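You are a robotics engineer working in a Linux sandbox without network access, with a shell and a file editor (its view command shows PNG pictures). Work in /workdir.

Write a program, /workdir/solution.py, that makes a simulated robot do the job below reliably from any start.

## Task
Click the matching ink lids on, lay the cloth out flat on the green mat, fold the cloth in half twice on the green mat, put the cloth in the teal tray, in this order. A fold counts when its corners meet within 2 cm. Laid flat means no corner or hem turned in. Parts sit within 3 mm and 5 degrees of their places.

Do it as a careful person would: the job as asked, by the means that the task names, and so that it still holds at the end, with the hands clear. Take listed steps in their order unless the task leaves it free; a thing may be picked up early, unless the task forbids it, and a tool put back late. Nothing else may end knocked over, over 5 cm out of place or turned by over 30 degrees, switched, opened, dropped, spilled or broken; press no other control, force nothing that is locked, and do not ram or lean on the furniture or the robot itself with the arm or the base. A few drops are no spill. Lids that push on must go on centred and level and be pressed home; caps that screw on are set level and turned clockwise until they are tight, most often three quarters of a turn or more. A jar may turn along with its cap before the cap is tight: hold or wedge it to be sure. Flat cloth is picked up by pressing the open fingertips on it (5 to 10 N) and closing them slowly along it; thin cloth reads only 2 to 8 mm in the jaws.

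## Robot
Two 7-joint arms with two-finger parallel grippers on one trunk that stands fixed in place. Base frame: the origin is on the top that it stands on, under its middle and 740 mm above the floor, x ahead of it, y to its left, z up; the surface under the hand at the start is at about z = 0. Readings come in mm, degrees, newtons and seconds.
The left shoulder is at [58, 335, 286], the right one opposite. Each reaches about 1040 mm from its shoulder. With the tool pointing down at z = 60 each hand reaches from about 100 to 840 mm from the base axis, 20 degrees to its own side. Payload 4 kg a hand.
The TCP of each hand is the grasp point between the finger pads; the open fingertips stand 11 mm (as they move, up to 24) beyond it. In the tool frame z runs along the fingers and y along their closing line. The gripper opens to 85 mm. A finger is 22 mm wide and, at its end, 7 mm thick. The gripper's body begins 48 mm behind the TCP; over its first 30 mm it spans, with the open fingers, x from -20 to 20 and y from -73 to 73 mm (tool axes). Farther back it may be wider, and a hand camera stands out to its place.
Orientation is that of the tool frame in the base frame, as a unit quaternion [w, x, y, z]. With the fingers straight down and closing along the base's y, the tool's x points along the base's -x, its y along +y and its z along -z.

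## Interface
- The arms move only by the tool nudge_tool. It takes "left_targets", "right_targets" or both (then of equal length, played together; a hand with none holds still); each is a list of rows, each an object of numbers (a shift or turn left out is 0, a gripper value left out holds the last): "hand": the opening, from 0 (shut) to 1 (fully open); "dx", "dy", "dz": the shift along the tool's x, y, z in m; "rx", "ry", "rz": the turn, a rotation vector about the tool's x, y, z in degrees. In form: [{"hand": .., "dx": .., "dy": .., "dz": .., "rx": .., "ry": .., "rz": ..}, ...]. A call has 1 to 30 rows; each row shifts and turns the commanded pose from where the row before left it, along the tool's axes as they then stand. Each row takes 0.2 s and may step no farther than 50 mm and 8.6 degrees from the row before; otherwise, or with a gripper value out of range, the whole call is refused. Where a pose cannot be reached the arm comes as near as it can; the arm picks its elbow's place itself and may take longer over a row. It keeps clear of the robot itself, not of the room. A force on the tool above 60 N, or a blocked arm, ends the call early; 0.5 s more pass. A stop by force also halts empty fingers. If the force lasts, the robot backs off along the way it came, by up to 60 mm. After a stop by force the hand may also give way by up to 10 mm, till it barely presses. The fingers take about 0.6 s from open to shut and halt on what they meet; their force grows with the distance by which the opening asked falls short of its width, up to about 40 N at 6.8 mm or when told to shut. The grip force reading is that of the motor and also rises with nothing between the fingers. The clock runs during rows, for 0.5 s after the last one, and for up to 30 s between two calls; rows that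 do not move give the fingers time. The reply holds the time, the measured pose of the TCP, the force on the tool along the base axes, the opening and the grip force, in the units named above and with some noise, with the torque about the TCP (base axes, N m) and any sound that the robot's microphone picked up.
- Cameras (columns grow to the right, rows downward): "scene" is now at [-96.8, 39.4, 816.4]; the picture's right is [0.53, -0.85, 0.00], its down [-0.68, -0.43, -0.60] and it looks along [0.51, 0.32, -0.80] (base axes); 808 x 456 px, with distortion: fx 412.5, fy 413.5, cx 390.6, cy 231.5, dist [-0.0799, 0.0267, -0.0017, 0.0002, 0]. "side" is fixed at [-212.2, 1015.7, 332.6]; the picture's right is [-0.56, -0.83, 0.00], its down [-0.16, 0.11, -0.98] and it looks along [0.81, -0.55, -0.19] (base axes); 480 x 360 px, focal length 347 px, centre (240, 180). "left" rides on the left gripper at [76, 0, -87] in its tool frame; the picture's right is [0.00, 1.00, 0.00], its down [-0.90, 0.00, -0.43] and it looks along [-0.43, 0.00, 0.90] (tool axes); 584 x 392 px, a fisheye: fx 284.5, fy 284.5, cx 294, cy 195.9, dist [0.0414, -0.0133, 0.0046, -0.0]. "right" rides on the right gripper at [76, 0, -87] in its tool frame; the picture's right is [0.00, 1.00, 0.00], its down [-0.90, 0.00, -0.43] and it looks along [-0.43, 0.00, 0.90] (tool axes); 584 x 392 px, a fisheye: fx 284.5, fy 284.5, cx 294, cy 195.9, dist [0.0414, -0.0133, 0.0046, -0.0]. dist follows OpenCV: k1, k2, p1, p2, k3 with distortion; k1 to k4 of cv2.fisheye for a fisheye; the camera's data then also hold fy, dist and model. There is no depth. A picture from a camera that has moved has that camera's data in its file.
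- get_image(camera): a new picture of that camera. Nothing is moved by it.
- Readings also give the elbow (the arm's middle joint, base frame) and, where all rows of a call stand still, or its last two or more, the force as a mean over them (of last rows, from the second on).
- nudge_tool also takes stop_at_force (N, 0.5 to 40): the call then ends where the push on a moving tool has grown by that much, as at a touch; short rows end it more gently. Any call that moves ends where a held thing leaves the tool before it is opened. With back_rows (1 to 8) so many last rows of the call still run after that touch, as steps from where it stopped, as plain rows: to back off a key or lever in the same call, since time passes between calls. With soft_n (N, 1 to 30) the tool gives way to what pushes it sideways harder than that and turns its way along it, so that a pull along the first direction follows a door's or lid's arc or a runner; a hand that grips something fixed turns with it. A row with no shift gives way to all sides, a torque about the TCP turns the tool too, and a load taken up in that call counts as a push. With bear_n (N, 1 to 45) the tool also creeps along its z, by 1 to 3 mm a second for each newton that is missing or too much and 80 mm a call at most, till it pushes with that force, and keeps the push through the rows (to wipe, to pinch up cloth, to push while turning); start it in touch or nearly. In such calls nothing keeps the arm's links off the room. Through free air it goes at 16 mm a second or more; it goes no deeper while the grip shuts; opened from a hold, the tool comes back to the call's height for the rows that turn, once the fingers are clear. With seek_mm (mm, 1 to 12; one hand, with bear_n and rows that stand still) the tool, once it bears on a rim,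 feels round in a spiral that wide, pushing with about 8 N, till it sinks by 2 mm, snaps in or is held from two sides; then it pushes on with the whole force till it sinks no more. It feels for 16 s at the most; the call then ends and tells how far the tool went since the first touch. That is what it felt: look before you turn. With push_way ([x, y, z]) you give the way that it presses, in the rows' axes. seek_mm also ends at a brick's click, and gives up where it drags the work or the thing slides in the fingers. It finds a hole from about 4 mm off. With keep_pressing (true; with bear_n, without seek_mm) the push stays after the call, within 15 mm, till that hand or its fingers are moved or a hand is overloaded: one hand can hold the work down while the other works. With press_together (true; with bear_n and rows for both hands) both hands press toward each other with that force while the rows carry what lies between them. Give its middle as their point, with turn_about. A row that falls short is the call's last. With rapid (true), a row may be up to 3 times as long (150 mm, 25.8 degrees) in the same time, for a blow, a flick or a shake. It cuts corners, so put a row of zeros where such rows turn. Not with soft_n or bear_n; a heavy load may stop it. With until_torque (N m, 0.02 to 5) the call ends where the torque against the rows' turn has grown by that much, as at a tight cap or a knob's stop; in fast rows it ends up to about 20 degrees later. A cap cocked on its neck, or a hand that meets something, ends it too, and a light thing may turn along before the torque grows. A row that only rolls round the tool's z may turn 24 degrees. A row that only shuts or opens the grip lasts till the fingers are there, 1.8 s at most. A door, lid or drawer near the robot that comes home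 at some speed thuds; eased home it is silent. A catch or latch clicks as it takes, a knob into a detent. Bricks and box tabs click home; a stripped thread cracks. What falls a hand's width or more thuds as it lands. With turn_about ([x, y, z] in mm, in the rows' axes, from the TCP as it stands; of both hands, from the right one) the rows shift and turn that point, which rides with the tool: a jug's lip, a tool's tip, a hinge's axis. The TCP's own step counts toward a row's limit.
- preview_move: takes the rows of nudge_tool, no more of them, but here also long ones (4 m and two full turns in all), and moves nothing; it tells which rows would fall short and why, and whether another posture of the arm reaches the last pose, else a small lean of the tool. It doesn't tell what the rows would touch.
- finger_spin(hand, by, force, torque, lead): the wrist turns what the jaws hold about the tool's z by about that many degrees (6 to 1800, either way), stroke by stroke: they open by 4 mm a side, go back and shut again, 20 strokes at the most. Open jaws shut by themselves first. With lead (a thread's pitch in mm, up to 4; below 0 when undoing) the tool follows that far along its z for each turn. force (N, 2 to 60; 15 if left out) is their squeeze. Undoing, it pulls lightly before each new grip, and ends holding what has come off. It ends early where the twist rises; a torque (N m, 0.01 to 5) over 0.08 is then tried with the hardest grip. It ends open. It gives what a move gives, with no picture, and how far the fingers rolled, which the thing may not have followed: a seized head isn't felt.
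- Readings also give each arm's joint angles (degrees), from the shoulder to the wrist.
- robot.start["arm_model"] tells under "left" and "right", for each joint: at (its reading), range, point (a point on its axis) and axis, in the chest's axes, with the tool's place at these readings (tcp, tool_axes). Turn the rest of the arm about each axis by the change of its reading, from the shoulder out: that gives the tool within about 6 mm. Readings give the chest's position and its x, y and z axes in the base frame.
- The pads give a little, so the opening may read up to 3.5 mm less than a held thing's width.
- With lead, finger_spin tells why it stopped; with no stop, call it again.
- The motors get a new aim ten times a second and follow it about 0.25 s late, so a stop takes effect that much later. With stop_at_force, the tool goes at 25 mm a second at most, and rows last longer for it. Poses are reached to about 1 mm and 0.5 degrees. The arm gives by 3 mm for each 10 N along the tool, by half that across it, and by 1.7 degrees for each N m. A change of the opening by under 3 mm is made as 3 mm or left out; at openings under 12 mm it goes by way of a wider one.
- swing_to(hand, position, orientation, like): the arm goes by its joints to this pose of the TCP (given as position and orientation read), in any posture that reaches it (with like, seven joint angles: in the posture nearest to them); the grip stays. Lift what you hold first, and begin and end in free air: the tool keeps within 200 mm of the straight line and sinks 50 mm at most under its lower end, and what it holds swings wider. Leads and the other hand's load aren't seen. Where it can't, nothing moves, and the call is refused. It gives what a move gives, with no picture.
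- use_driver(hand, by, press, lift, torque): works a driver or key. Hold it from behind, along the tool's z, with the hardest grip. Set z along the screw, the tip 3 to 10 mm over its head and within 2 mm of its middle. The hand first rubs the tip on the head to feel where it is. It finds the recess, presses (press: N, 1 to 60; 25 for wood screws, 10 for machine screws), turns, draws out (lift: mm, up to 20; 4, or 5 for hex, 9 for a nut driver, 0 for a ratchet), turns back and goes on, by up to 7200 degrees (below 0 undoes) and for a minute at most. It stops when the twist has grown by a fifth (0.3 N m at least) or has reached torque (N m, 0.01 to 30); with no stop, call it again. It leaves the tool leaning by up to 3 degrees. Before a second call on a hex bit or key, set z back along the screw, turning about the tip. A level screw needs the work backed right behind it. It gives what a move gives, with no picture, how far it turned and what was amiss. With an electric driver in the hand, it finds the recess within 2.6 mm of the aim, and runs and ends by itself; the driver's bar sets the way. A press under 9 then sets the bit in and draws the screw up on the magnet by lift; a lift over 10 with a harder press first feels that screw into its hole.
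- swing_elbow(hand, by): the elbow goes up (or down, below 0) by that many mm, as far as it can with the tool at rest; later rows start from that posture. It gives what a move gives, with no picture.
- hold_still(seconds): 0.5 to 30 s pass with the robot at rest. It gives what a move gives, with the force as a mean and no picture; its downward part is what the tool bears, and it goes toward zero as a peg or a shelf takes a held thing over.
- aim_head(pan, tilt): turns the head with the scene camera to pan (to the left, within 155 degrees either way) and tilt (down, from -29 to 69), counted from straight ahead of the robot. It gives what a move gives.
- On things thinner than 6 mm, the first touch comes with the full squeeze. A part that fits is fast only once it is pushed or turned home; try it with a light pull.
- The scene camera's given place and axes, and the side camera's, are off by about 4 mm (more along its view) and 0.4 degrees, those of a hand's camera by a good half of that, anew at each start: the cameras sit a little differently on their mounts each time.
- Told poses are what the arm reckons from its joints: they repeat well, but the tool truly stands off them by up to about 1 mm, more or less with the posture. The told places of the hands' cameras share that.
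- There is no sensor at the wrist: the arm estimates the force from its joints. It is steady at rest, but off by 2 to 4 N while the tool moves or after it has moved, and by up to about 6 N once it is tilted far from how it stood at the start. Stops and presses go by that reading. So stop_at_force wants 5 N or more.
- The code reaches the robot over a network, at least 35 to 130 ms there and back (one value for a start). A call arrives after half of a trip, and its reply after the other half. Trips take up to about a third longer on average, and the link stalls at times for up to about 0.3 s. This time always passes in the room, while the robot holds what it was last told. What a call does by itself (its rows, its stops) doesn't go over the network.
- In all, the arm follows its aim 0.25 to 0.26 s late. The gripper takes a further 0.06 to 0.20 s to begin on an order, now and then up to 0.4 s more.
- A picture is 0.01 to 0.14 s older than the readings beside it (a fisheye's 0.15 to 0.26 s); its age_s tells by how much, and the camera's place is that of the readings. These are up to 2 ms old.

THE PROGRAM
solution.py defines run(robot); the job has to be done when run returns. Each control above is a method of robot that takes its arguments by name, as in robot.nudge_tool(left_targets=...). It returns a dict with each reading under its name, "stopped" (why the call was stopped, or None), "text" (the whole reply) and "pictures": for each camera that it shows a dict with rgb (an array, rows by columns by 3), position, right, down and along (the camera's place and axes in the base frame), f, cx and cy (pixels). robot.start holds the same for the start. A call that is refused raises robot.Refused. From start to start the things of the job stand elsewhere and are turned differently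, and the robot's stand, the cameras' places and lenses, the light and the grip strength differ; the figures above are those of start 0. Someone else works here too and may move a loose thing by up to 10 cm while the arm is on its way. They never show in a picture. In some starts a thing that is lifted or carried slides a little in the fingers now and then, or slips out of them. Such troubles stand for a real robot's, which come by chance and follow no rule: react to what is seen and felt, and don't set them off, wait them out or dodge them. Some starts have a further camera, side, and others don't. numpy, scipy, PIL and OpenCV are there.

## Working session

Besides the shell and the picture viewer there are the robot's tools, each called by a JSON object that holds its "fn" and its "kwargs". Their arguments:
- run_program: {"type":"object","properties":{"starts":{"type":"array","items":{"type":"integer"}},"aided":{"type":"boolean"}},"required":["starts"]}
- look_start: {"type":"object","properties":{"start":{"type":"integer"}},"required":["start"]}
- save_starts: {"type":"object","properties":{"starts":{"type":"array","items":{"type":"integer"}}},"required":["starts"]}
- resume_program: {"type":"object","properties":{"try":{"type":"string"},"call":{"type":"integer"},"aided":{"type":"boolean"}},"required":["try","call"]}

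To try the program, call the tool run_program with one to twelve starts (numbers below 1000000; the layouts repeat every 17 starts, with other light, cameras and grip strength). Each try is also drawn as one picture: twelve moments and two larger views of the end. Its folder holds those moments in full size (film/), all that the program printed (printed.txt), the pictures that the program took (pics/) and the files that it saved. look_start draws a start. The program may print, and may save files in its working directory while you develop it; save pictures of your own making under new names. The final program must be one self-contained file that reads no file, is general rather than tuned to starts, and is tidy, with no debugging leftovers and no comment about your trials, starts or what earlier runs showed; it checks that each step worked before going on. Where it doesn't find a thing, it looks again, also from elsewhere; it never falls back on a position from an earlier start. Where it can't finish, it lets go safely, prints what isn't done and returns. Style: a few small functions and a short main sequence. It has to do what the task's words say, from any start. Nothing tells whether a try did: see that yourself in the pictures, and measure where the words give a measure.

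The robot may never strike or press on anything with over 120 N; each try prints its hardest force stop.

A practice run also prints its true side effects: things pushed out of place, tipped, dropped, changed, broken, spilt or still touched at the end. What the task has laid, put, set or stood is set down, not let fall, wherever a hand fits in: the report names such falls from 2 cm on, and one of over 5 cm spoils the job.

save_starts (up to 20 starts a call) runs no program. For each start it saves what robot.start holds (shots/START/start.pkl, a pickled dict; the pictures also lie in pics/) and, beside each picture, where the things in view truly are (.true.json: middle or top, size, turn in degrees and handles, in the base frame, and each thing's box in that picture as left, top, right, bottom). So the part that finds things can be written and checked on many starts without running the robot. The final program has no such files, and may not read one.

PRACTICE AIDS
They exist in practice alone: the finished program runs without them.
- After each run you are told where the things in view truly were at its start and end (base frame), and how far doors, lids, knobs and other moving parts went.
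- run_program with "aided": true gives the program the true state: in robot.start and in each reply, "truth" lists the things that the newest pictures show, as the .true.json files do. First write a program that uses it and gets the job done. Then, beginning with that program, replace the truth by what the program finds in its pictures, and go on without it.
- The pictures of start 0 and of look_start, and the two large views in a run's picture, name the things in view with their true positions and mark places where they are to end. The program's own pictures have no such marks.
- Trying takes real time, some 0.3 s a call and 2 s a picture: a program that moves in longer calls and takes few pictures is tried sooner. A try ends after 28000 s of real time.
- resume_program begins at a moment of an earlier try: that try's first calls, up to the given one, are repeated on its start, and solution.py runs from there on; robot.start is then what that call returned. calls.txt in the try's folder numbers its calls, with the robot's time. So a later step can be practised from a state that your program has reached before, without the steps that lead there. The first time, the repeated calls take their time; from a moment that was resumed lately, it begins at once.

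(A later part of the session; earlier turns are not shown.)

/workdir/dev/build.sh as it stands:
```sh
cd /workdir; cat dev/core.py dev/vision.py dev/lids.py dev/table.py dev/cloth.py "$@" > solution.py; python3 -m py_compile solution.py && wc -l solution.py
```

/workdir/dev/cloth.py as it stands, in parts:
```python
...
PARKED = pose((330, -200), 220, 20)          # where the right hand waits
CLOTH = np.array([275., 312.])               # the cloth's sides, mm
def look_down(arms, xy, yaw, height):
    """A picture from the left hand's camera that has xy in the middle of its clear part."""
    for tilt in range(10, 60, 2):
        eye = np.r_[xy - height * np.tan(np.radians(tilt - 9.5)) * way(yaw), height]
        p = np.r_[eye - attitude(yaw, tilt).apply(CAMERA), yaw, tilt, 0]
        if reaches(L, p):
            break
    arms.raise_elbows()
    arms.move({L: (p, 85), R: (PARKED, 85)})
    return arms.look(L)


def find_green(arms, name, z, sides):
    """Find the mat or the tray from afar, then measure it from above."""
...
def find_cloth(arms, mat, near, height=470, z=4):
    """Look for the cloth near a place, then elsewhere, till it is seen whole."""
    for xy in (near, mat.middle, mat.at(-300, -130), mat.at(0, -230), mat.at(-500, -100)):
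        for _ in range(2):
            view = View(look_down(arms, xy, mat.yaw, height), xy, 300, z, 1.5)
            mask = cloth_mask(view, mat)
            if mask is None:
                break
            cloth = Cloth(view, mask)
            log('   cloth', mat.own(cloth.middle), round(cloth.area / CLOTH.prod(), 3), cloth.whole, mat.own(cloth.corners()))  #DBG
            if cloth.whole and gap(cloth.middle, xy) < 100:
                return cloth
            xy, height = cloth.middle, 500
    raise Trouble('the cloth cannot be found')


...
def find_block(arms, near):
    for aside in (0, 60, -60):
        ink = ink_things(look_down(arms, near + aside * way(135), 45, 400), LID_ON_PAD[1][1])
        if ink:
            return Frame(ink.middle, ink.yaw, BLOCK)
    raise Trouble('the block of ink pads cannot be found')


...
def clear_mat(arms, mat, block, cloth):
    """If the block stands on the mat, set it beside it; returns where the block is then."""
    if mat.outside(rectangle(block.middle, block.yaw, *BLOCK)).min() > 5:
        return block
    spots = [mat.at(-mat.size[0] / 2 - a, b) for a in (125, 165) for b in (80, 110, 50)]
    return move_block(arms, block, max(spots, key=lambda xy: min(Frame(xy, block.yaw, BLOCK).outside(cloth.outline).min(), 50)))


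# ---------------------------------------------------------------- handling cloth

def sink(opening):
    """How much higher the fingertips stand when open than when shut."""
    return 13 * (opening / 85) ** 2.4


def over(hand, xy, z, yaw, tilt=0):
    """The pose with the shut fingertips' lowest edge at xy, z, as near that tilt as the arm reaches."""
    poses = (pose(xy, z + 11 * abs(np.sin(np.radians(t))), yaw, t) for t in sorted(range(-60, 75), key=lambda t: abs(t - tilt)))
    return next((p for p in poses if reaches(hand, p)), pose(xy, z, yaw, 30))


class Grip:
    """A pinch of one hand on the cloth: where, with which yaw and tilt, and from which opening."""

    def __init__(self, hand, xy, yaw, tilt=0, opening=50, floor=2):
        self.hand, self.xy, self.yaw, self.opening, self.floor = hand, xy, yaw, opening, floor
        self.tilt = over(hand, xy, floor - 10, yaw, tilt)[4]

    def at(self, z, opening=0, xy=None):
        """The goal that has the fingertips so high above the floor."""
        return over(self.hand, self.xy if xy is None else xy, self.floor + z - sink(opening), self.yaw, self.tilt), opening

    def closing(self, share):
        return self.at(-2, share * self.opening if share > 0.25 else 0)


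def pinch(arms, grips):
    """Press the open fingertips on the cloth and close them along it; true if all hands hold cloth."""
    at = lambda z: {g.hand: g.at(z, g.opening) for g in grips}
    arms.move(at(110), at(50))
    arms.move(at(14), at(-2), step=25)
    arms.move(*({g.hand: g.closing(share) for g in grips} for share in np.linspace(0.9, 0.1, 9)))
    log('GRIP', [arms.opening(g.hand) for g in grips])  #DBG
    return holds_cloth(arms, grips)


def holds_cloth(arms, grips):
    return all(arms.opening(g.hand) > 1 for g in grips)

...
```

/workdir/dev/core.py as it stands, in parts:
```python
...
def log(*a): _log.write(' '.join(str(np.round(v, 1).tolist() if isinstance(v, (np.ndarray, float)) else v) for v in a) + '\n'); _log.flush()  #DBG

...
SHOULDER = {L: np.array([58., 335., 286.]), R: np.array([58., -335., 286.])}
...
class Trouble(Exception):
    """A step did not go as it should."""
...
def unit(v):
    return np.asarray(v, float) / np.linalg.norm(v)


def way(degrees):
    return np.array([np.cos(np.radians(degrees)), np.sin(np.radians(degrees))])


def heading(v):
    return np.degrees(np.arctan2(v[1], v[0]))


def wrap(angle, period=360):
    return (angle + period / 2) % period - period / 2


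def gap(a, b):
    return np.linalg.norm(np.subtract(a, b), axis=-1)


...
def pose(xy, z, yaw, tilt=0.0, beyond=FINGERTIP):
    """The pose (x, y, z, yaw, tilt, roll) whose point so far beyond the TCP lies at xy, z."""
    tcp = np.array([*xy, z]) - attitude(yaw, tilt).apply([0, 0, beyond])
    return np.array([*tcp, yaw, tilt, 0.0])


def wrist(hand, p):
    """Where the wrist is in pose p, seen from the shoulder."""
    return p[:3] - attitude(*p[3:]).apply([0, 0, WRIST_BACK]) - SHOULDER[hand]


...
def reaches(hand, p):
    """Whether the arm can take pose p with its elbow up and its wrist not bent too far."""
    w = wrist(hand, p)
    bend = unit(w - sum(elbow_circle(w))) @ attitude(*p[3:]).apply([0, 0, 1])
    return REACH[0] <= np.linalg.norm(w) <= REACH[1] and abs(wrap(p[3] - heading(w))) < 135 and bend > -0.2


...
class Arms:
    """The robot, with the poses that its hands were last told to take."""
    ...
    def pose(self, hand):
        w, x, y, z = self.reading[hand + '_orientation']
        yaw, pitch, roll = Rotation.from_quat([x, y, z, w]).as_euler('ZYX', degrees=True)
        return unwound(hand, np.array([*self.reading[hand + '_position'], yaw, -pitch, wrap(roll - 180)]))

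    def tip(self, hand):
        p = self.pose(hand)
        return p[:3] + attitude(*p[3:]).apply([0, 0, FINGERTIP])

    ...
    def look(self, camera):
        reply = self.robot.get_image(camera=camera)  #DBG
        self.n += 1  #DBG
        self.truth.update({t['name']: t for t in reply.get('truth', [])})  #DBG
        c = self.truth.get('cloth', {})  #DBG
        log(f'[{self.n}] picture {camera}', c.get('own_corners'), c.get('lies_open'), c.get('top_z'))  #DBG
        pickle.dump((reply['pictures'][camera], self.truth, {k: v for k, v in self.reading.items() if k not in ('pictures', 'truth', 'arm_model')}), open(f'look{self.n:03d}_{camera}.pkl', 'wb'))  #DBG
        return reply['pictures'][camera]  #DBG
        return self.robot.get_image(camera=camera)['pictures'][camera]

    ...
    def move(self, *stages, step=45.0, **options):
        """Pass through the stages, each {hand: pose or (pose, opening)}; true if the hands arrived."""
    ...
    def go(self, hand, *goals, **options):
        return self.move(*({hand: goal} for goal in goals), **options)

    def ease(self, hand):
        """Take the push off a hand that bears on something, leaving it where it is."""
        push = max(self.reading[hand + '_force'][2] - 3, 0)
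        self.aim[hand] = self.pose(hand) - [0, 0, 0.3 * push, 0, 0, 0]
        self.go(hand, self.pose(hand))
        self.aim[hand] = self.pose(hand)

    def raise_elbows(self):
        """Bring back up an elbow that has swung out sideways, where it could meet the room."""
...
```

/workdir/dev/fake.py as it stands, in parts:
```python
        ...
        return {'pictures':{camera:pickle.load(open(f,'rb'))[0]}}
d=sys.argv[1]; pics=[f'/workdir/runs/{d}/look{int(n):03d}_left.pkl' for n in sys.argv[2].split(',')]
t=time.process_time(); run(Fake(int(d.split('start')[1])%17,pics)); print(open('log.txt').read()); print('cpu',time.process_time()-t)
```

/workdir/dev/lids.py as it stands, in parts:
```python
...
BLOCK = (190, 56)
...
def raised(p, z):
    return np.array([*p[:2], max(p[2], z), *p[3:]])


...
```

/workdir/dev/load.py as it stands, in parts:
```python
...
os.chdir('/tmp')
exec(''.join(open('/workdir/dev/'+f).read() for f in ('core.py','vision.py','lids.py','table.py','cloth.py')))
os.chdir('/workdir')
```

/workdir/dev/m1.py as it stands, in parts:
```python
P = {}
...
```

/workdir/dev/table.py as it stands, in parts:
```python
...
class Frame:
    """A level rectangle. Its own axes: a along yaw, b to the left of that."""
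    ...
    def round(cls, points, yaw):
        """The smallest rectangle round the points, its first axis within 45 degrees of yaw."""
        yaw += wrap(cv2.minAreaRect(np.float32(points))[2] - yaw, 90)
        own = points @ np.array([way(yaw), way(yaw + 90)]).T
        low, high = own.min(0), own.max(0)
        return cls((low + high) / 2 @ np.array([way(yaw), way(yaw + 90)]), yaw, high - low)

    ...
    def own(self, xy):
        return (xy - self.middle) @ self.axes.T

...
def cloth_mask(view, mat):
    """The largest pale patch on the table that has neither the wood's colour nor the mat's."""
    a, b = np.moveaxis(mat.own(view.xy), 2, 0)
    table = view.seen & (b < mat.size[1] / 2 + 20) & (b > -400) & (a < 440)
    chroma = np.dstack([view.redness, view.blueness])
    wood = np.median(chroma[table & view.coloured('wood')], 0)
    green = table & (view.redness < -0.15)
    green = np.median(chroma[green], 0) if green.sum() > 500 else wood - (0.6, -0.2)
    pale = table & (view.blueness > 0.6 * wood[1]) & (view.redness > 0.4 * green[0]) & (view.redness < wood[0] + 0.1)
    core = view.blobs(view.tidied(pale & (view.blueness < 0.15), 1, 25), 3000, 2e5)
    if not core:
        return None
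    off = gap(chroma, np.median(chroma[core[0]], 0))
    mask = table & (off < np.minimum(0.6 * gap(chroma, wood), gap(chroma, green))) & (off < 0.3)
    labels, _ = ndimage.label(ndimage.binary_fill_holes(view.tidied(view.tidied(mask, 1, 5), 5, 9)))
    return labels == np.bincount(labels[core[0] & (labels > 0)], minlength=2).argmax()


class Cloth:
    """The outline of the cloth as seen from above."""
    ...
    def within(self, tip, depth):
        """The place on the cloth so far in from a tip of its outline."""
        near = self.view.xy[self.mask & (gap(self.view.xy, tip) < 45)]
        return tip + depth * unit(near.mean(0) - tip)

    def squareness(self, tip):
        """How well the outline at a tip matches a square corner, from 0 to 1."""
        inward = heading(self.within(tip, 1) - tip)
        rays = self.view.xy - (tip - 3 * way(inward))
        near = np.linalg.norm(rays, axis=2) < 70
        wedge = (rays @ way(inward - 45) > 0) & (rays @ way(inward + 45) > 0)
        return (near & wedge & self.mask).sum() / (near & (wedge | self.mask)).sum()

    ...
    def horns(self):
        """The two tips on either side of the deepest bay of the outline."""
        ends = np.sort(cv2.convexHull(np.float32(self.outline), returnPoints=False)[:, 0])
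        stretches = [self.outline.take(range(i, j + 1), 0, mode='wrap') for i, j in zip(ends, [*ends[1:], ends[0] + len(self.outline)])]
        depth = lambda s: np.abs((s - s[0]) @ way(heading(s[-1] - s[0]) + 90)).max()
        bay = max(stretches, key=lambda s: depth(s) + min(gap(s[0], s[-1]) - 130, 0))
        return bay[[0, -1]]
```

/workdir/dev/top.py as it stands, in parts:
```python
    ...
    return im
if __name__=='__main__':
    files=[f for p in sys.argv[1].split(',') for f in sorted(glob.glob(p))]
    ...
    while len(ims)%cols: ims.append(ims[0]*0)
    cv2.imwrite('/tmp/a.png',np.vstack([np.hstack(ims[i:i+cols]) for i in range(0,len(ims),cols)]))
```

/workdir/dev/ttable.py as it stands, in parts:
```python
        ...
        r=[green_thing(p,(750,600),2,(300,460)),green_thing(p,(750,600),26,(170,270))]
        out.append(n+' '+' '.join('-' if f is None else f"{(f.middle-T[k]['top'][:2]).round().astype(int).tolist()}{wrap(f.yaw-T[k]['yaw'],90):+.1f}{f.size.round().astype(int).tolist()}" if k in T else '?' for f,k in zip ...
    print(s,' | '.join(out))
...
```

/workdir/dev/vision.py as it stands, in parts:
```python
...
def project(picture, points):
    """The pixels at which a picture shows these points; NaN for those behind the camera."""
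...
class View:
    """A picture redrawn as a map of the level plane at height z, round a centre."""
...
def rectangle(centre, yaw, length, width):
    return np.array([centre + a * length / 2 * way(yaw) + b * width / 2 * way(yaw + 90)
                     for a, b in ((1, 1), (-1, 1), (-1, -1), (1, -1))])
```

```bash
cd /workdir; cp dev/cloth.py dev/cloth_037.py; python3 - <<'E'
import re
s=open('dev/cloth.py').read()
head=s[:s.index('# ---------------------------------------------------------------- handling cloth')]
head=head.replace("""    arms.move({L: (p, 85), R: (PARKED, 85)})
    return arms.look(L)""","""    arms.insist({L: (p, 85), R: (PARKED, 85)})
    return arms.look(L)""")
head=head.replace("if cloth.whole and gap(cloth.middle, xy) < 100:","if cloth.whole and gap(cloth.middle, xy) < 120:")
body='''# ---------------------------------------------------------------- handling cloth

WALL = -325                                  # the hands stay to the left of this, in the mat's axes


def sink(opening):
    """How much higher the fingertips stand when open than when shut."""
    return 13 * (opening / 85) ** 2.4


def over(hand, xy, z, yaw, tilt=0):
    """The pose with the shut fingertips' lowest edge at xy, z, as near that tilt as the arm reaches."""
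    poses = (pose(xy, z + 11 * abs(np.sin(np.radians(t))), yaw, t) for t in sorted(range(-60, 75), key=lambda t: abs(t - tilt)))
    return next((p for p in poses if reaches(hand, p)), pose(xy, z, yaw, 30))


class Grip:
    """The fingertips of one hand on the cloth: where, with which yaw and tilt, and from which opening."""

    def __init__(self, hand, xy, yaw, tilt=0, opening=50, floor=2):
        self.hand, self.xy, self.yaw, self.opening, self.floor = hand, xy, yaw, opening, floor
        self.tilt = over(hand, xy, floor - 10, yaw, tilt)[4]

    def at(self, z, opening=0, shift=0):
        """The goal that has the fingertips so high above the floor, and shifted so far."""
        return over(self.hand, self.xy + shift, self.floor + z - sink(opening), self.yaw, self.tilt), opening

    def closing(self, share):
        return self.at(-2, share * self.opening if share > 0.25 else 0)


def pinch(arms, grips):
    """Press the open fingertips on the cloth and close them along it; true if all hands hold cloth."""
    at = lambda z: {g.hand: g.at(z, g.opening) for g in grips}
    if not (arms.move(at(110), at(50)) and arms.move(at(14), at(-2), step=25)):
        return False
    arms.move(*({g.hand: g.closing(share) for g in grips} for share in np.linspace(0.9, 0.1, 9)))
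    log('GRIP', [(arms.opening(g.hand), g.tilt) for g in grips])  #DBG
    return holds_cloth(arms, grips)


def holds_cloth(arms, grips):
    return all(1 < arms.opening(g.hand) < 20 for g in grips)


def unpinch(arms, grips):
    """Undo a pinch: press down, open the fingertips along the cloth and lift them."""
    stages = [{g.hand: g.closing(share) for g in grips} for share in np.linspace(0.3, 1, 8)]
    if arms.move({g.hand: g.at(-2) for g in grips}, step=15):
        arms.insist(stages[0])
        arms.move(*stages[1:])
    let_go(arms, [g.hand for g in grips], grips[0].opening)


def let_go(arms, hands, opening):
    arms.insist({hand: (arms.aim[hand], opening) for hand in hands})
    arms.insist({hand: raised(arms.aim[hand], 130) for hand in hands}, step=30)


def drag(arms, mat, strokes):
    """Slide the cloth under the shut fingertips; strokes has a start and a shift for each hand used."""
    grips = {}
    for hand, (start, shift) in strokes.items():
        yaw = mat.yaw if len(strokes) > 1 else heading(start - SHOULDER[hand][:2])
        grips[Grip(hand, start, yaw, over(hand, start + shift, -4, yaw)[4], floor=0)] = shift
    at = lambda share, z: {g.hand: g.at(z + 2 * (mat.outside(g.xy + share * shift) < 5), 0, share * shift) for g, shift in grips.items()}
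    if arms.move(at(0, 110), at(0, 45)) and arms.move(at(0, 8), at(0, -0.5), step=20):
        arms.move(*(at(share, -0.5) for share in (0.25, 0.5, 0.75, 1)), step=10)
    arms.insist({hand: raised(arms.aim[hand], 80) for hand in strokes})


# ---------------------------------------------------------------- laying the cloth out

def off_block(xy, yaw, block):
    """The place nearest xy at which the open fingers don't touch the block."""
    while block.outside(rectangle(xy, yaw, 22, 66)).min() < 6:
        xy = xy + 2 * unit(xy - block.at(np.clip(block.own(xy)[0], -80, 80), 0))
    return xy


def facing(cloth, mat, ends):
    """The way that a side of the cloth faces, as the nearest of the mat's own axes."""
    out = way(heading(ends[1] - ends[0]) + 90)
    a, b = mat.axes @ out * np.sign(out @ (np.mean(ends, 0) - cloth.middle))
    return np.array([np.sign(a), 0] if abs(a) > abs(b) else [0, np.sign(b)])


def clear_grip(mat, block, hand, xy, yaw, tilt):
    """A grip near xy that keeps the fingers off the block and the wrist off the wall."""
    a, b = mat.own(off_block(xy, yaw, block))
    xy = mat.at(a, max(b, WALL))
    for turn in np.linspace(wrap(yaw - mat.yaw), 0, 10):
        grip = Grip(hand, xy, mat.yaw + turn, tilt, P['opening'], 2 * (mat.outside(xy) < 0))
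        if mat.own((wrist(hand, grip.at(0)[0]) + SHOULDER[hand])[:2])[1] > WALL - 1:
            break
    return grip


def spread(arms, mat, block, ends, out, span):
    """Take the cloth at the ends of a side, let it hang and draw it out flat the way that side faces.

    A side that runs along the mat is drawn across the mat; one that runs across it, along the free table beside it.
    """
    along = np.abs(out[::-1])
    ends = dict(zip((R, L), sorted(ends, key=lambda xy: mat.own(xy) @ along)))
    turn = wrap(heading(ends[L] - ends[R]) - heading(along @ mat.axes))
    lane = np.clip(mat.own(rectangle(block.middle, block.yaw, *BLOCK))[:, 1].min() - 175, -180, -140)
    finish = {(0, 1): (span / 2 - 140, 175), (0, -1): (span / 2 - 140, -190), (-1, 0): (-520, lane), (1, 0): (-230, lane)}[tuple(out)]
    place = lambda hand, back, span: mat.at(*(finish - back * out + (1 if hand == L else -1) * span / 2 * along))
    yaws = {R: mat.yaw, L: mat.yaw + 45 * along[1]}
    tilts = {hand: over(hand, place(hand, 0, span), -10, yaws[hand], 15 * along[0])[4] for hand in yaws}
    grips = [clear_grip(mat, block, hand, xy, yaws[hand] + turn, min(tilts[hand], P['tilt'])) for hand, xy in ends.items()]
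    hang = lambda back, z, span: {hand: over(hand, place(hand, back, span), z, yaws[hand], tilts[hand]) for hand in yaws}
    if not pinch(arms, grips):
        return let_go(arms, yaws, 50)
    slack = min(max(gap(*ends.values()), 170), span)
    apart = (slack - gap(*ends.values())) / 2 * unit(ends[L] - ends[R])
    arms.move({g.hand: g.at(130, 0, apart if g.hand == L else -apart) for g in grips}, step=35)
    arms.insist(hang(200, 325, slack), hang(320, 325, slack), step=35)
    if not arms.move(hang(320, 325, span), step=4, stop_at_force=7):
        span = gap(arms.tip(L), arms.tip(R)) - 25
    log('SPAN', span)  #DBG
    arms.raise_elbows()
    arms.insist(hang(300, 270, span), hang(90, 55, span), hang(0, 12, span), step=30)
    unpinch(arms, [Grip(hand, place(hand, 0, span), yaws[hand], tilts[hand], P['release'], 2 * (out[1] > 0)) for hand in yaws])


def best_side(cloth, mat, last):
    """The side to take next: with square corners, in reach, and not the one that was just held."""
    corners = cloth.corners()

    def merit(ends):
        out = facing(cloth, mat, ends)
        reach = min(over(R, xy, -10, mat.yaw)[4] for xy in ends) <= 55 and mat.own(ends)[:, 1].min() > WALL - 30
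        worth = sum(map(cloth.squareness, ends)) + 0.15 * abs(out[1]) - 0.3 * (out @ last > 0) + 2 * reach
        log('   side', out, np.array([cloth.squareness(e) * 100 for e in ends]), gap(*ends), round(worth, 2))  #DBG
        return worth

    return max((corners[[i - 1, i]] for i in range(4)), key=merit)


def flat_frame(cloth, mat):
    """The rectangle that the cloth would cover if its straight hems stayed where they are."""
    def misfit(p):
        outside = Frame(p[:2], p[2], size).outside(cloth.outline[::3])
        return np.sum(np.maximum(outside - 2, 0) / 3 - 1 / (1 + (outside / 4) ** 2))

    around = Frame.round(cloth.outline, mat.yaw)
    size = CLOTH if around.size[0] < 296 else CLOTH[::-1]
    fits = [optimize.minimize(misfit, np.r_[around.at(*(size - around.size) / 2 * sign), around.yaw], method='Powell')
            for sign in product((-1, 1), repeat=2)]
    best = min(fits, key=lambda fit: fit.fun).x
    return Frame(best[:2], best[2], size)


def flaws(cloth, frame):
    """Where the outline falls short of the flat cloth's: by how much, the place and the way out; worst first."""
    found = []
    for a, b in product((-1, 0, 1), repeat=2):
        if a or b:
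            ideal, outward = frame.at(*frame.size / 2 * (a, b)), unit(np.array([a, b]) @ frame.axes)
            edge = cloth.outline[gap(cloth.outline, ideal).argmin()]
            found.append(((ideal - edge) @ outward - 3 * abs(a * b), edge, outward))
    return sorted(found, key=lambda flaw: -flaw[0])


def lies_flat(cloth):
    """Whether the outline is four straight hems of their full lengths."""
    corners = cloth.corners()
    sides = gap(corners, np.roll(corners, 1, 0))
    short = min((np.tile(size, 2) - sides).max() for size in (CLOTH, CLOTH[::-1]))
    bent = max(abs(cv2.pointPolygonTest(np.float32(corners), tuple(map(float, xy)), True)) for xy in cloth.outline[::3])
    log('   flat?', sides, short, bent)  #DBG
    return short < 11 and bent < 8


def pull_onto_mat(arms, mat, cloth, frame):
    """Pull the cloth to the middle of the mat by the side that faces that way; a hem tucked under behind rolls out."""
    a, b = -mat.own(frame.middle) - (10, 0)
    if abs(b) > 0.7 * abs(a):
        side = np.sign(b)
        goal = Frame(mat.at(-10, 0), mat.yaw, frame.size)
        places = {hand: (frame.size / 2 - 18) * (end, side) for hand, end in ((R, -1), (L, 1))}
        tips = {hand: cloth.outline[gap(cloth.outline, frame.at(*place * 1.2)).argmin()] for hand, place in places.items()}
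        drag(arms, mat, {hand: (cloth.within(tips[hand], 22), goal.at(*place) - frame.at(*place)) for hand, place in places.items()})
    else:
        edge = cloth.outline[gap(cloth.outline, frame.at(np.sign(a) * frame.size[0] / 2, 0)).argmin()]
        drag(arms, mat, {L: (cloth.within(edge, 14), np.array([a, b]) @ mat.axes)})


def smooth(arms, mat, cloth):
    """Pull the cloth to its place and stroke out what falls short; returns it and whether it then lies flat on the mat."""
    worst = np.inf
    for _ in range(P['rounds']):
        if cloth.area < 0.62 * CLOTH.prod() or mat.outside(cloth.middle) > 0:
            break
        frame = flat_frame(cloth, mat)
        found = flaws(cloth, frame)
        log('FLAWS', mat.own(frame.middle), frame.yaw - mat.yaw, frame.size, [(round(f[0]), frame.own(frame.middle + f[2]).round().astype(int).tolist()) for f in found])  #DBG
        flat = lies_flat(cloth)
        if flat and mat.outside(cloth.outline).max() < -3:
            return cloth, True
        if flat or gap(frame.middle, mat.at(-10, 0)) > 35:
            pull_onto_mat(arms, mat, cloth, frame)
        elif found[0][0] > worst - 2:
            break
        else:
            worst = found[0][0]
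            for short, edge, outward in found[:2]:
                if short > max(5, worst / 2):
                    drag(arms, mat, {L: (edge - 14 * outward, (short + 6) * outward)})
        cloth = find_cloth(arms, mat, mat.middle)
    return cloth, False


def lay_flat(arms, mat, block, cloth):
    out = np.zeros(2)
    for _ in range(P['passes']):
        if cloth.area < 0.42 * CLOTH.prod():
            side = cloth.horns()
            ends, span = [cloth.within(end, 22) for end in side], 230
            out = facing(cloth, mat, side)
        else:
            side = best_side(cloth, mat, out)
            out = facing(cloth, mat, side)
            along = unit(side[1] - side[0])
            inward = way(heading(along) + 90)
            ends = side + P['inset'] * inward + [18 * along, -18 * along]
            span = CLOTH[int(gap(*side) > 290)] - 36 - P['slack']
        log('PASS', out, [mat.own(e).round().tolist() for e in ends])  #DBG
        spread(arms, mat, block, ends, out, span)
        cloth, flat = smooth(arms, mat, find_cloth(arms, mat, mat.at(-10, 50 * out[1]) if out[1] else mat.at(-390, -170)))
        if flat:
            return cloth
    raise Trouble('the cloth does not lie flat')


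# ---------------------------------------------------------------- folding

def named_corners(cloth, mat):
    """The corners of the outline: near right, far right, far left, near left."""
    corners = cloth.corners()
    return np.roll(corners, -mat.own(corners).sum(1).argmin(), 0)


def fold_first(arms, mat, cloth):
    """Lift the cloth by the middles of its near and far hems, so that its halves hang, and lay them down as one."""
    c = named_corners(cloth, mat)
    near, far = (c[0] + c[3]) / 2, (c[1] + c[2]) / 2
    along, half = unit(far - near), CLOTH[int(gap(near, far) < 294)] / 2
    right = way(heading(along) - 90)
    grips = [Grip(R, near + 22 * along, heading(along)), Grip(L, far - 18 * along, heading(along))]
    at = lambda back, z, opening=0: {g.hand: g.at(z, opening, (110 - back) * right) for g in grips}
    if pinch(arms, grips):
        arms.move(at(110, 60), at(half + 25, half + 28), step=30)
        arms.insist(at(half + 15, half - 3), at(40, 28), at(0, 6), step=20)
    let_go(arms, (L, R), 40)


def fold_second(arms, mat, strip):
    """Raise a ridge across the strip from its crease, hang the strip by that and lay its halves down as one."""
    frame = Frame.round(strip.outline, mat.yaw)
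    crease = strip.outline[gap(strip.outline, frame.at(0, -frame.size[1] / 2)).argmin()]
    across, half = frame.axes[1], frame.size[0] / 2
    grip = Grip(L, frame.at(0, frame.own(crease)[1] + 2), frame.yaw - 90, opening=70, floor=3)
    if not pinch(arms, [grip]):
        return let_go(arms, [L], 50)
    gone = 0
    for lift, pull, down, opening, shift in P['walk']:
        lifted = lambda opening: grip.at(lift - 3, opening, (gone + pull) * across)
        lowered = lambda opening: grip.at(down - 3, opening, (gone + pull + shift) * across)
        arms.go(L, lifted(0), step=15)
        arms.insist({L: lifted(opening)})
        arms.go(L, lowered(opening), step=10)
        arms.go(L, lowered(0), lowered(0))
        log('GRIP', arms.opening(L))  #DBG
        gone += pull + shift
    arms.go(L, grip.at(80, 0, gone * across), grip.at(half + 45, 0, gone * across), step=30)
    at = lambda b, z, opening=0: (over(L, mat.at(-10, b), z - sink(opening), mat.yaw), opening)
    arms.go(L, at(P['sweep'][0][0], half + 45), step=30)
    if 'side' in arms.robot.start['pictures']: arms.look('side')  #DBG
    arms.insist(*({L: at(b, z + (half - 137) * (z > 60))} for b, z in P['sweep']), step=20)
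    b = P['sweep'][-1][0]
    arms.insist({L: at(b, 12, 30)})
    arms.go(L, at(b - 40, 14, 30), step=10)
    let_go(arms, [L], 30)
'''
open('dev/cloth.py','w').write(head+body)

s=open('dev/core.py').read()
s=s.replace('''    def ease(self, hand):''','''    def insist(self, *stages, **options):
        """Move, and after a halt that no force caused go on to the last stage."""
        arrived = self.move(*stages, **options)
        for _ in range(2):
            if arrived or 'force' in (self.reading['stopped'] or '') or 'blocked' in (self.reading['stopped'] or ''):
                break
            arrived = self.move(stages[-1], **options)
        return arrived

    def ease(self, hand):''')
open('dev/core.py','w').write(s)
E
grep -h -o "stopped in row[^']*" runs/03[4-7]*/log.txt | sed 's/row [0-9]*//' | cut -c1-150 | sort | uniq -c | sort -rn | head; grep -h "held thing" runs/0[23]*/calls.txt | head -3; grep -l "held thing" runs/*/log.txt | tail -3
```

```text
     24 stopped in  (right hand): the arm was blocked (upper arm on something outside); the commanded pose is now the measured one
     20 stopped in  (right hand): the arm was blocked; the commanded pose is now the measured one
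     19 stopped in  (left hand): the force on the tool changed by as much as was asked; the commanded pose now lies on the row
     15 stopped in  (right hand): the force on the tool changed by as much as was asked; the commanded pose now lies on the row
      1 stopped in  (right hand): the held thing left the tool; the commanded pose is now the measured one
      1 stopped in  (right hand): the force on the tool passed its limit at 60 N (the readings are from after the stop); the commanded pose is now the measure
      1 stopped in  (right hand): the arm was blocked (hand on something outside); the commanded pose is now the measured one
      1 stopped in  (left hand): the held thing left the tool; the commanded pose is now the measured one
runs/010_start1/log.txt
runs/036_start8/log.txt
runs/037_start1/log.txt
```

```bash
cd /workdir; python3 - <<'E'
s=open('dev/core.py').read()
s=s.replace("""        \"\"\"Move, and after a halt that no force caused go on to the last stage.\"\"\"
        arrived = self.move(*stages, **options)
        for _ in range(2):
            if arrived or 'force' in (self.reading['stopped'] or '') or 'blocked' in (self.reading['stopped'] or ''):
                break
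            arrived = self.move(stages[-1], **options)
        return arrived
""","""        \"\"\"Move, and go on to the last stage if the move ended only because the cloth left a hand.\"\"\"
        arrived = self.move(*stages, **options)
        for _ in range(2):
            if not arrived and 'left the tool' in (self.reading['stopped'] or ''):
                arrived = self.move(stages[-1], **options)
        return arrived
""")
open('dev/core.py','w').write(s)
E
cat > dev/m1.py <<'E'


P = {}
def run(robot):
    arms = Arms(robot)
    pick = lambda *v: v[arms.rng.integers(len(v))]
    P.update(passes=4, rounds=6, inset=pick(15, 20), opening=pick(42, 50), slack=pick(12, 22), tilt=pick(20, 30), release=pick(50, 70),
             walk=[(45, 12, 25, 26, 30), (65, 10, pick(32, 38), 30, 36)],
             sweep=pick([(270, 95), (180, 90), (60, 50), (-50, 12)], [(190, 150), (170, 125), (40, 100), (-40, 40), (-80, 12)]))
    log('PARAM', P)
    try:
        mat = find_green(arms, 'mat', 2, (300, 460))
        block = find_block(arms, mat.at(-260, 70))
        cloth = find_cloth(arms, mat, mat.at(-300, -130), 430, 8)
        block = clear_mat(arms, mat, block, cloth)
        cloth = lay_flat(arms, mat, block, cloth)
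        log('STAGE FLAT')
        fold_first(arms, mat, cloth)
        strip = find_cloth(arms, mat, mat.at(-10, -40), 400, 6)
        log('STAGE STRIP')
        fold_second(arms, mat, strip)
        packet = find_cloth(arms, mat, mat.at(-10, 0), 300, 8)
        log('STAGE PACKET')
    except Trouble as t:
        log('FAILED', t)
E
bash dev/build.sh dev/m1.py; python3 dev/fake.py 037_start6 2,4,6,8,21,34,46 | cut -c1-210 | tail -70
```

```text
1016 solution.py
[135] t=196.6 r n=1 p=[510.5, -72.6, 21.6, 45.3, -0.0, 0.0] F=[0.0, 0.0, 0.0] w=21.0 gf=0.2 l n=1 p=[330.1, 106.1, 21.4, 90.3, -0.0, 0.0] F=[0.0, 0.0, 0.0] w=21.0 gf=0.1 ['']
[136] t=198.5 r n=7 p=[510.5, -72.6, 13.9, 45.3, -0.0, 0.0] F=[0.0, 0.0, 0.0] w=70.0 gf=0.2 l n=7 p=[330.1, 106.1, 13.7, 90.3, -0.0, 0.0] F=[0.0, 0.0, 0.0] w=70.0 gf=0.1 ['']
[137] t=199.2 r n=1 p=[510.5, -72.6, 13.9, 45.3, -0.0, 0.0] F=[0.0, 0.0, 0.0] w=70.0 gf=0.2 l n=1 p=[330.1, 106.1, 13.7, 90.3, -0.0, 0.0] F=[0.0, 0.0, 0.0] w=70.0 gf=0.1 ['']
[138] t=200.5 r n=4 p=[510.5, -72.6, 130.0, 45.3, -0.0, 0.0] F=[0.0, 0.0, 0.0] w=70.0 gf=0.2 l n=4 p=[330.1, 106.1, 129.9, 90.3, -0.0, 0.0] F=[0.0, 0.0, 0.0] w=70.0 gf=0.1 ['']
[139] t=202.4 l n=7 p=[473.3, 57.4, 371.0, 45.3, 10.0, 0.0] F=[0.0, 0.0, 0.0] w=85.0 gf=0.1 r n=7 p=[330.0, -200.0, 244.0, 20.0, -0.0, -0.0] F=[0.0, 0.0, 0.0] w=85.0 gf=0.2 ['']
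[140] picture left None None None
   cloth [-118.9, -81.0] 0.2 False [[0.5, -142.1], [-183.2, 45.4], [-175.6, -143.4], [-130.0, -146.8]]
[141] t=204.3 l n=7 p=[600.7, 312.4, 401.0, 45.3, 10.0, 0.0] F=[0.0, 0.0, 0.0] w=85.0 gf=0.1 r n=7 p=[330.0, -200.0, 244.0, 20.0, -0.0, -0.0] F=[0.0, 0.0, 0.0] w=85.0 gf=0.2 ['']
[142] picture left None None None
   cloth [-45.4, 13.7] 1.0 False [[-175.4, -143.3], [99.3, -135.0], [93.1, 129.1], [-189.9, 167.5]]
[143] t=205.6 l n=4 p=[626.9, 453.8, 401.0, 45.3, 10.0, 0.0] F=[0.0, 0.0, 0.0] w=85.0 gf=0.1 r n=4 p=[330.0, -200.0, 244.0, 20.0, -0.0, -0.0] F=[0.0, 0.0, 0.0] w=85.0 gf=0.2 ['']
[144] picture left None None None
   cloth [-43.2, 16.3] 1.0 True [[-174.6, -143.5], [99.1, -136.2], [76.2, 198.0], [-188.0, 168.4]]
FLAWS [-43.5, 15.0] 1.7 [275.0, 312.0] [(-1, [-1, -1]), (-2, [0, 1]), (-3, [-1, 0]), (-3, [1, 0]), (-3, [1, -1]), (-3, [-1, 1]), (-4, [1, 1]), (-4, [0, -1])]
   flat? [312.2, 273.8, 335.0, 265.9] 9.1 23.5
[145] t=207.9 l n=9 p=[714.6, 571.3, 71.6, 19.8, 4.0, 0.0] F=[0.0, 0.0, 0.0] w=2.2 gf=0.1 ['']
[146] t=209.0 l n=3 p=[714.6, 571.3, 26.1, 19.8, 4.0, 0.0] F=[0.0, 0.0, 0.0] w=2.2 gf=0.1 ['']
[147] t=210.3 l n=4 p=[748.9, 584.5, 26.1, 19.8, 4.0, 0.0] F=[0.0, 0.0, 0.0] w=2.2 gf=0.1 ['']
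[148] t=211.2 l n=2 p=[748.9, 584.5, 79.9, 19.8, 4.0, 0.0] F=[0.0, 0.0, 0.0] w=2.2 gf=0.1 ['']
[149] t=213.3 l n=8 p=[627.0, 454.0, 371.0, 45.3, 10.0, 0.0] F=[0.0, 0.0, 0.0] w=85.0 gf=0.1 r n=8 p=[330.0, -200.0, 244.0, 20.0, -0.0, -0.0] F=[0.0, 0.0, 0.0] w=85.0 gf=0.2 ['']
[150] picture left None None None
   cloth [-43.2, 16.3] 1.0 True [[-174.6, -143.5], [99.1, -136.2], [76.2, 198.0], [-188.0, 168.4]]
FLAWS [-43.5, 15.0] 1.7 [275.0, 312.0] [(-1, [-1, -1]), (-2, [0, 1]), (-3, [-1, 0]), (-3, [1, 0]), (-3, [1, -1]), (-3, [-1, 1]), (-4, [1, 1]), (-4, [0, -1])]
   flat? [312.2, 273.8, 335.0, 265.9] 9.1 23.5
[151] t=215.6 l n=9 p=[714.6, 571.3, 71.6, 19.8, 4.0, 0.0] F=[0.0, 0.0, 0.0] w=2.2 gf=0.1 ['']
[152] t=216.7 l n=3 p=[714.6, 571.3, 26.1, 19.8, 4.0, 0.0] F=[0.0, 0.0, 0.0] w=2.2 gf=0.1 ['']
[153] t=218.0 l n=4 p=[748.9, 584.5, 26.1, 19.8, 4.0, 0.0] F=[0.0, 0.0, 0.0] w=2.2 gf=0.1 ['']
[154] t=218.9 l n=2 p=[748.9, 584.5, 79.9, 19.8, 4.0, 0.0] F=[0.0, 0.0, 0.0] w=2.2 gf=0.1 ['']
[155] t=221.0 l n=8 p=[627.0, 454.0, 371.0, 45.3, 10.0, 0.0] F=[0.0, 0.0, 0.0] w=85.0 gf=0.1 r n=8 p=[330.0, -200.0, 244.0, 20.0, -0.0, -0.0] F=[0.0, 0.0, 0.0] w=85.0 gf=0.2 ['']
[156] picture left None None None
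   cloth [-43.2, 16.3] 1.0 True [[-174.6, -143.5], [99.1, -136.2], [76.2, 198.0], [-188.0, 168.4]]
FLAWS [-43.5, 15.0] 1.7 [275.0, 312.0] [(-1, [-1, -1]), (-2, [0, 1]), (-3, [-1, 0]), (-3, [1, 0]), (-3, [1, -1]), (-3, [-1, 1]), (-4, [1, 1]), (-4, [0, -1])]
   flat? [312.2, 273.8, 335.0, 265.9] 9.1 23.5
[157] t=223.3 l n=9 p=[714.6, 571.3, 71.6, 19.8, 4.0, 0.0] F=[0.0, 0.0, 0.0] w=2.2 gf=0.1 ['']
[158] t=224.4 l n=3 p=[714.6, 571.3, 26.1, 19.8, 4.0, 0.0] F=[0.0, 0.0, 0.0] w=2.2 gf=0.1 ['']
[159] t=225.7 l n=4 p=[748.9, 584.5, 26.1, 19.8, 4.0, 0.0] F=[0.0, 0.0, 0.0] w=2.2 gf=0.1 ['']
[160] t=226.6 l n=2 p=[748.9, 584.5, 79.9, 19.8, 4.0, 0.0] F=[0.0, 0.0, 0.0] w=2.2 gf=0.1 ['']
[161] t=228.7 l n=8 p=[627.0, 454.0, 371.0, 45.3, 10.0, 0.0] F=[0.0, 0.0, 0.0] w=85.0 gf=0.1 r n=8 p=[330.0, -200.0, 244.0, 20.0, -0.0, -0.0] F=[0.0, 0.0, 0.0] w=85.0 gf=0.2 ['']
[162] picture left None None None
   cloth [-43.2, 16.3] 1.0 True [[-174.6, -143.5], [99.1, -136.2], [76.2, 198.0], [-188.0, 168.4]]
FLAWS [-43.5, 15.0] 1.7 [275.0, 312.0] [(-1, [-1, -1]), (-2, [0, 1]), (-3, [-1, 0]), (-3, [1, 0]), (-3, [1, -1]), (-3, [-1, 1]), (-4, [1, 1]), (-4, [0, -1])]
   flat? [312.2, 273.8, 335.0, 265.9] 9.1 23.5
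[163] t=231.0 l n=9 p=[714.6, 571.3, 71.6, 19.8, 4.0, 0.0] F=[0.0, 0.0, 0.0] w=2.2 gf=0.1 ['']
[164] t=232.1 l n=3 p=[714.6, 571.3, 26.1, 19.8, 4.0, 0.0] F=[0.0, 0.0, 0.0] w=2.2 gf=0.1 ['']
[165] t=233.4 l n=4 p=[748.9, 584.4, 26.1, 19.8, 4.0, 0.0] F=[0.0, 0.0, 0.0] w=2.2 gf=0.1 ['']
[166] t=234.3 l n=2 p=[748.9, 584.4, 79.9, 19.8, 4.0, 0.0] F=[0.0, 0.0, 0.0] w=2.2 gf=0.1 ['']
[167] t=236.4 l n=8 p=[627.0, 454.0, 371.0, 45.3, 10.0, 0.0] F=[0.0, 0.0, 0.0] w=85.0 gf=0.1 r n=8 p=[330.0, -200.0, 244.0, 20.0, -0.0, -0.0] F=[0.0, 0.0, 0.0] w=85.0 gf=0.2 ['']
[168] picture left None None None
   cloth [-43.2, 16.3] 1.0 True [[-174.6, -143.5], [99.1, -136.2], [76.2, 198.0], [-188.0, 168.4]]
FLAWS [-43.5, 15.0] 1.7 [275.0, 312.0] [(-1, [-1, -1]), (-2, [0, 1]), (-3, [-1, 0]), (-3, [1, 0]), (-3, [1, -1]), (-3, [-1, 1]), (-4, [1, 1]), (-4, [0, -1])]
   flat? [312.2, 273.8, 335.0, 265.9] 9.1 23.5
[169] t=238.7 l n=9 p=[714.6, 571.2, 71.6, 19.8, 4.0, 0.0] F=[0.0, 0.0, 0.0] w=2.2 gf=0.1 ['']
[170] t=239.8 l n=3 p=[714.6, 571.2, 26.1, 19.8, 4.0, 0.0] F=[0.0, 0.0, 0.0] w=2.2 gf=0.1 ['']
[171] t=241.1 l n=4 p=[748.9, 584.4, 26.1, 19.8, 4.0, 0.0] F=[0.0, 0.0, 0.0] w=2.2 gf=0.1 ['']
[172] t=242.0 l n=2 p=[748.9, 584.4, 79.8, 19.8, 4.0, 0.0] F=[0.0, 0.0, 0.0] w=2.2 gf=0.1 ['']
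[173] t=244.1 l n=8 p=[627.0, 454.0, 371.0, 45.3, 10.0, 0.0] F=[0.0, 0.0, 0.0] w=85.0 gf=0.1 r n=8 p=[330.0, -200.0, 244.0, 20.0, -0.0, -0.0] F=[0.0, 0.0, 0.0] w=85.0 gf=0.2 ['']
[174] picture left None None None
   cloth [-43.2, 16.3] 1.0 True [[-174.6, -143.5], [99.1, -136.2], [76.2, 198.0], [-188.0, 168.4]]
FLAWS [-43.5, 15.0] 1.7 [275.0, 312.0] [(-1, [-1, -1]), (-2, [0, 1]), (-3, [-1, 0]), (-3, [1, 0]), (-3, [1, -1]), (-3, [-1, 1]), (-4, [1, 1]), (-4, [0, -1])]
   flat? [312.2, 273.8, 335.0, 265.9] 9.1 23.5
[175] t=246.4 l n=9 p=[714.6, 571.2, 71.6, 19.8, 4.0, 0.0] F=[0.0, 0.0, 0.0] w=2.2 gf=0.1 ['']
[176] t=247.5 l n=3 p=[714.6, 571.2, 26.0, 19.8, 4.0, 0.0] F=[0.0, 0.0, 0.0] w=2.2 gf=0.1 ['']
[177] t=248.8 l n=4 p=[748.9, 584.4, 26.0, 19.8, 4.0, 0.0] F=[0.0, 0.0, 0.0] w=2.2 gf=0.1 ['']
[178] t=249.7 l n=2 p=[748.9, 584.4, 79.8, 19.8, 4.0, 0.0] F=[0.0, 0.0, 0.0] w=2.2 gf=0.1 ['']
[179] t=251.8 l n=8 p=[627.0, 454.0, 371.0, 45.3, 10.0, 0.0] F=[0.0, 0.0, 0.0] w=85.0 gf=0.1 r n=8 p=[330.0, -200.0, 244.0, 20.0, -0.0, -0.0] F=[0.0, 0.0, 0.0] w=85.0 gf=0.2 ['']
[180] picture left None None None
   cloth [-43.2, 16.3] 1.0 True [[-174.6, -143.5], [99.1, -136.2], [76.2, 198.0], [-188.0, 168.4]]
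FAILED the cloth does not lie flat

cpu 5.735872509
```

```bash
cd /workdir; cat > dev/showmask.py <<'E'
# python3 dev/showmask.py look.pkl ... : outline found, drawn on the top view in mat axes
import sys,pickle
exec(open('/workdir/dev/load.py').read())
def matof(truth):
    m=truth['green mat']; c=np.array(m.get('centre',m.get('top')))[:2]
    return Frame(c,45,(380,360))
def show(f,z=4,half=260,S=520):
    pic,truth,_=pickle.load(open(f,'rb')); mat=matof(truth); c=np.array(truth['cloth']['centre'])[:2]
    view=View(pic,c,300,z,1.5); mask=cloth_mask(view,mat); cl=Cloth(view,mask)
    t=np.linspace(half,-half,S); A,B=np.meshgrid(t,t,indexing='ij')
    xy=c+A[...,None]*mat.axes[0]+B[...,None]*mat.axes[1]
    u,v=project(pic,np.dstack([xy,np.full(A.shape,z)]))
    im=cv2.remap(pic['rgb'][:,:,::-1].copy(),np.nan_to_num(u).astype('f'),np.nan_to_num(v).astype('f'),cv2.INTER_CUBIC)
    px=lambda p:((half-(np.asarray(p)[...,:2]-c)@mat.axes.T)[...,::-1]*S/(2*half)).round().astype(np.int32)
    cv2.polylines(im,[px(cl.outline)],True,(255,0,0),1)
    for i,q in enumerate(truth['cloth']['own_corners']): cv2.circle(im,px(q).tolist(),2,(0,0,255),-1); cv2.putText(im,str(i),(px(q)+[4,0]).tolist(),0,0.45,(0,0,255),1)
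    cv2.putText(im,f[5:].replace('_left.pkl',''),(4,14),0,0.45,(0,0,0),1)
    return im
if __name__=='__main__':
    half=int(sys.argv[1]); S=int(sys.argv[2]); ims=[show('/workdir/'+f if 0 else f,half=half,S=S) for f in sys.argv[3:]]
    n=min(len(ims),1800//S); ims+=[ims[0]*0]*(-len(ims)%n)
    cv2.imwrite('/tmp/a.png',np.vstack([np.hstack(ims[i:i+n]) for i in range(0,len(ims),n)]))
E
cat dev/load.py; python3 dev/showmask.py 240 480 runs/037_start6/look046_left.pkl runs/037_start6/look044_left.pkl runs/037_start5/look066_left.pkl
```

```text
import os,glob,json,sys
os.chdir('/tmp')
exec(''.join(open('/workdir/dev/'+f).read() for f in ('core.py','vision.py','lids.py','table.py','cloth.py')))
os.chdir('/workdir')
```

View /tmp/a.png

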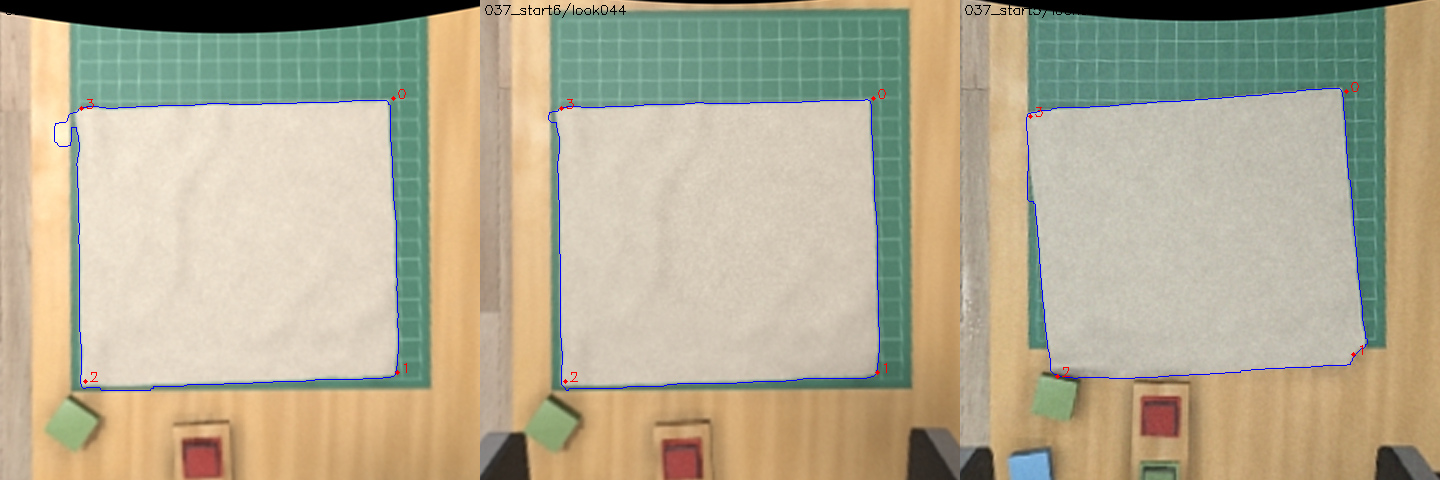

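```bash
cd /workdir; python3 - <<'E'
s=open('dev/table.py').read()
s=s.replace("""    return labels == np.bincount(labels[core[0] & (labels > 0)], minlength=2).argmax()
""","""    mask = labels == np.bincount(labels[core[0] & (labels > 0)], minlength=2).argmax()
    beyond = mat.outside(view.xy)
    return mask & (beyond < -4) if (mask & (beyond > 0)).sum() * view.grain ** 2 < 600 else mask
""")
open('dev/table.py','w').write(s)
s=open('dev/cloth.py').read()
s=s.replace("if flat and mat.outside(cloth.outline).max() < -3:","if flat and mat.outside(cloth.outline).max() < -7:")
open('dev/cloth.py','w').write(s)
E
bash dev/build.sh dev/m1.py; python3 dev/fake.py 037_start6 2,4,6,8,21,34,44 | cut -c1-150 | grep -A40 "STAGE FLAT" | cut -c1-130 | head -44
```

```text
1018 solution.py
```

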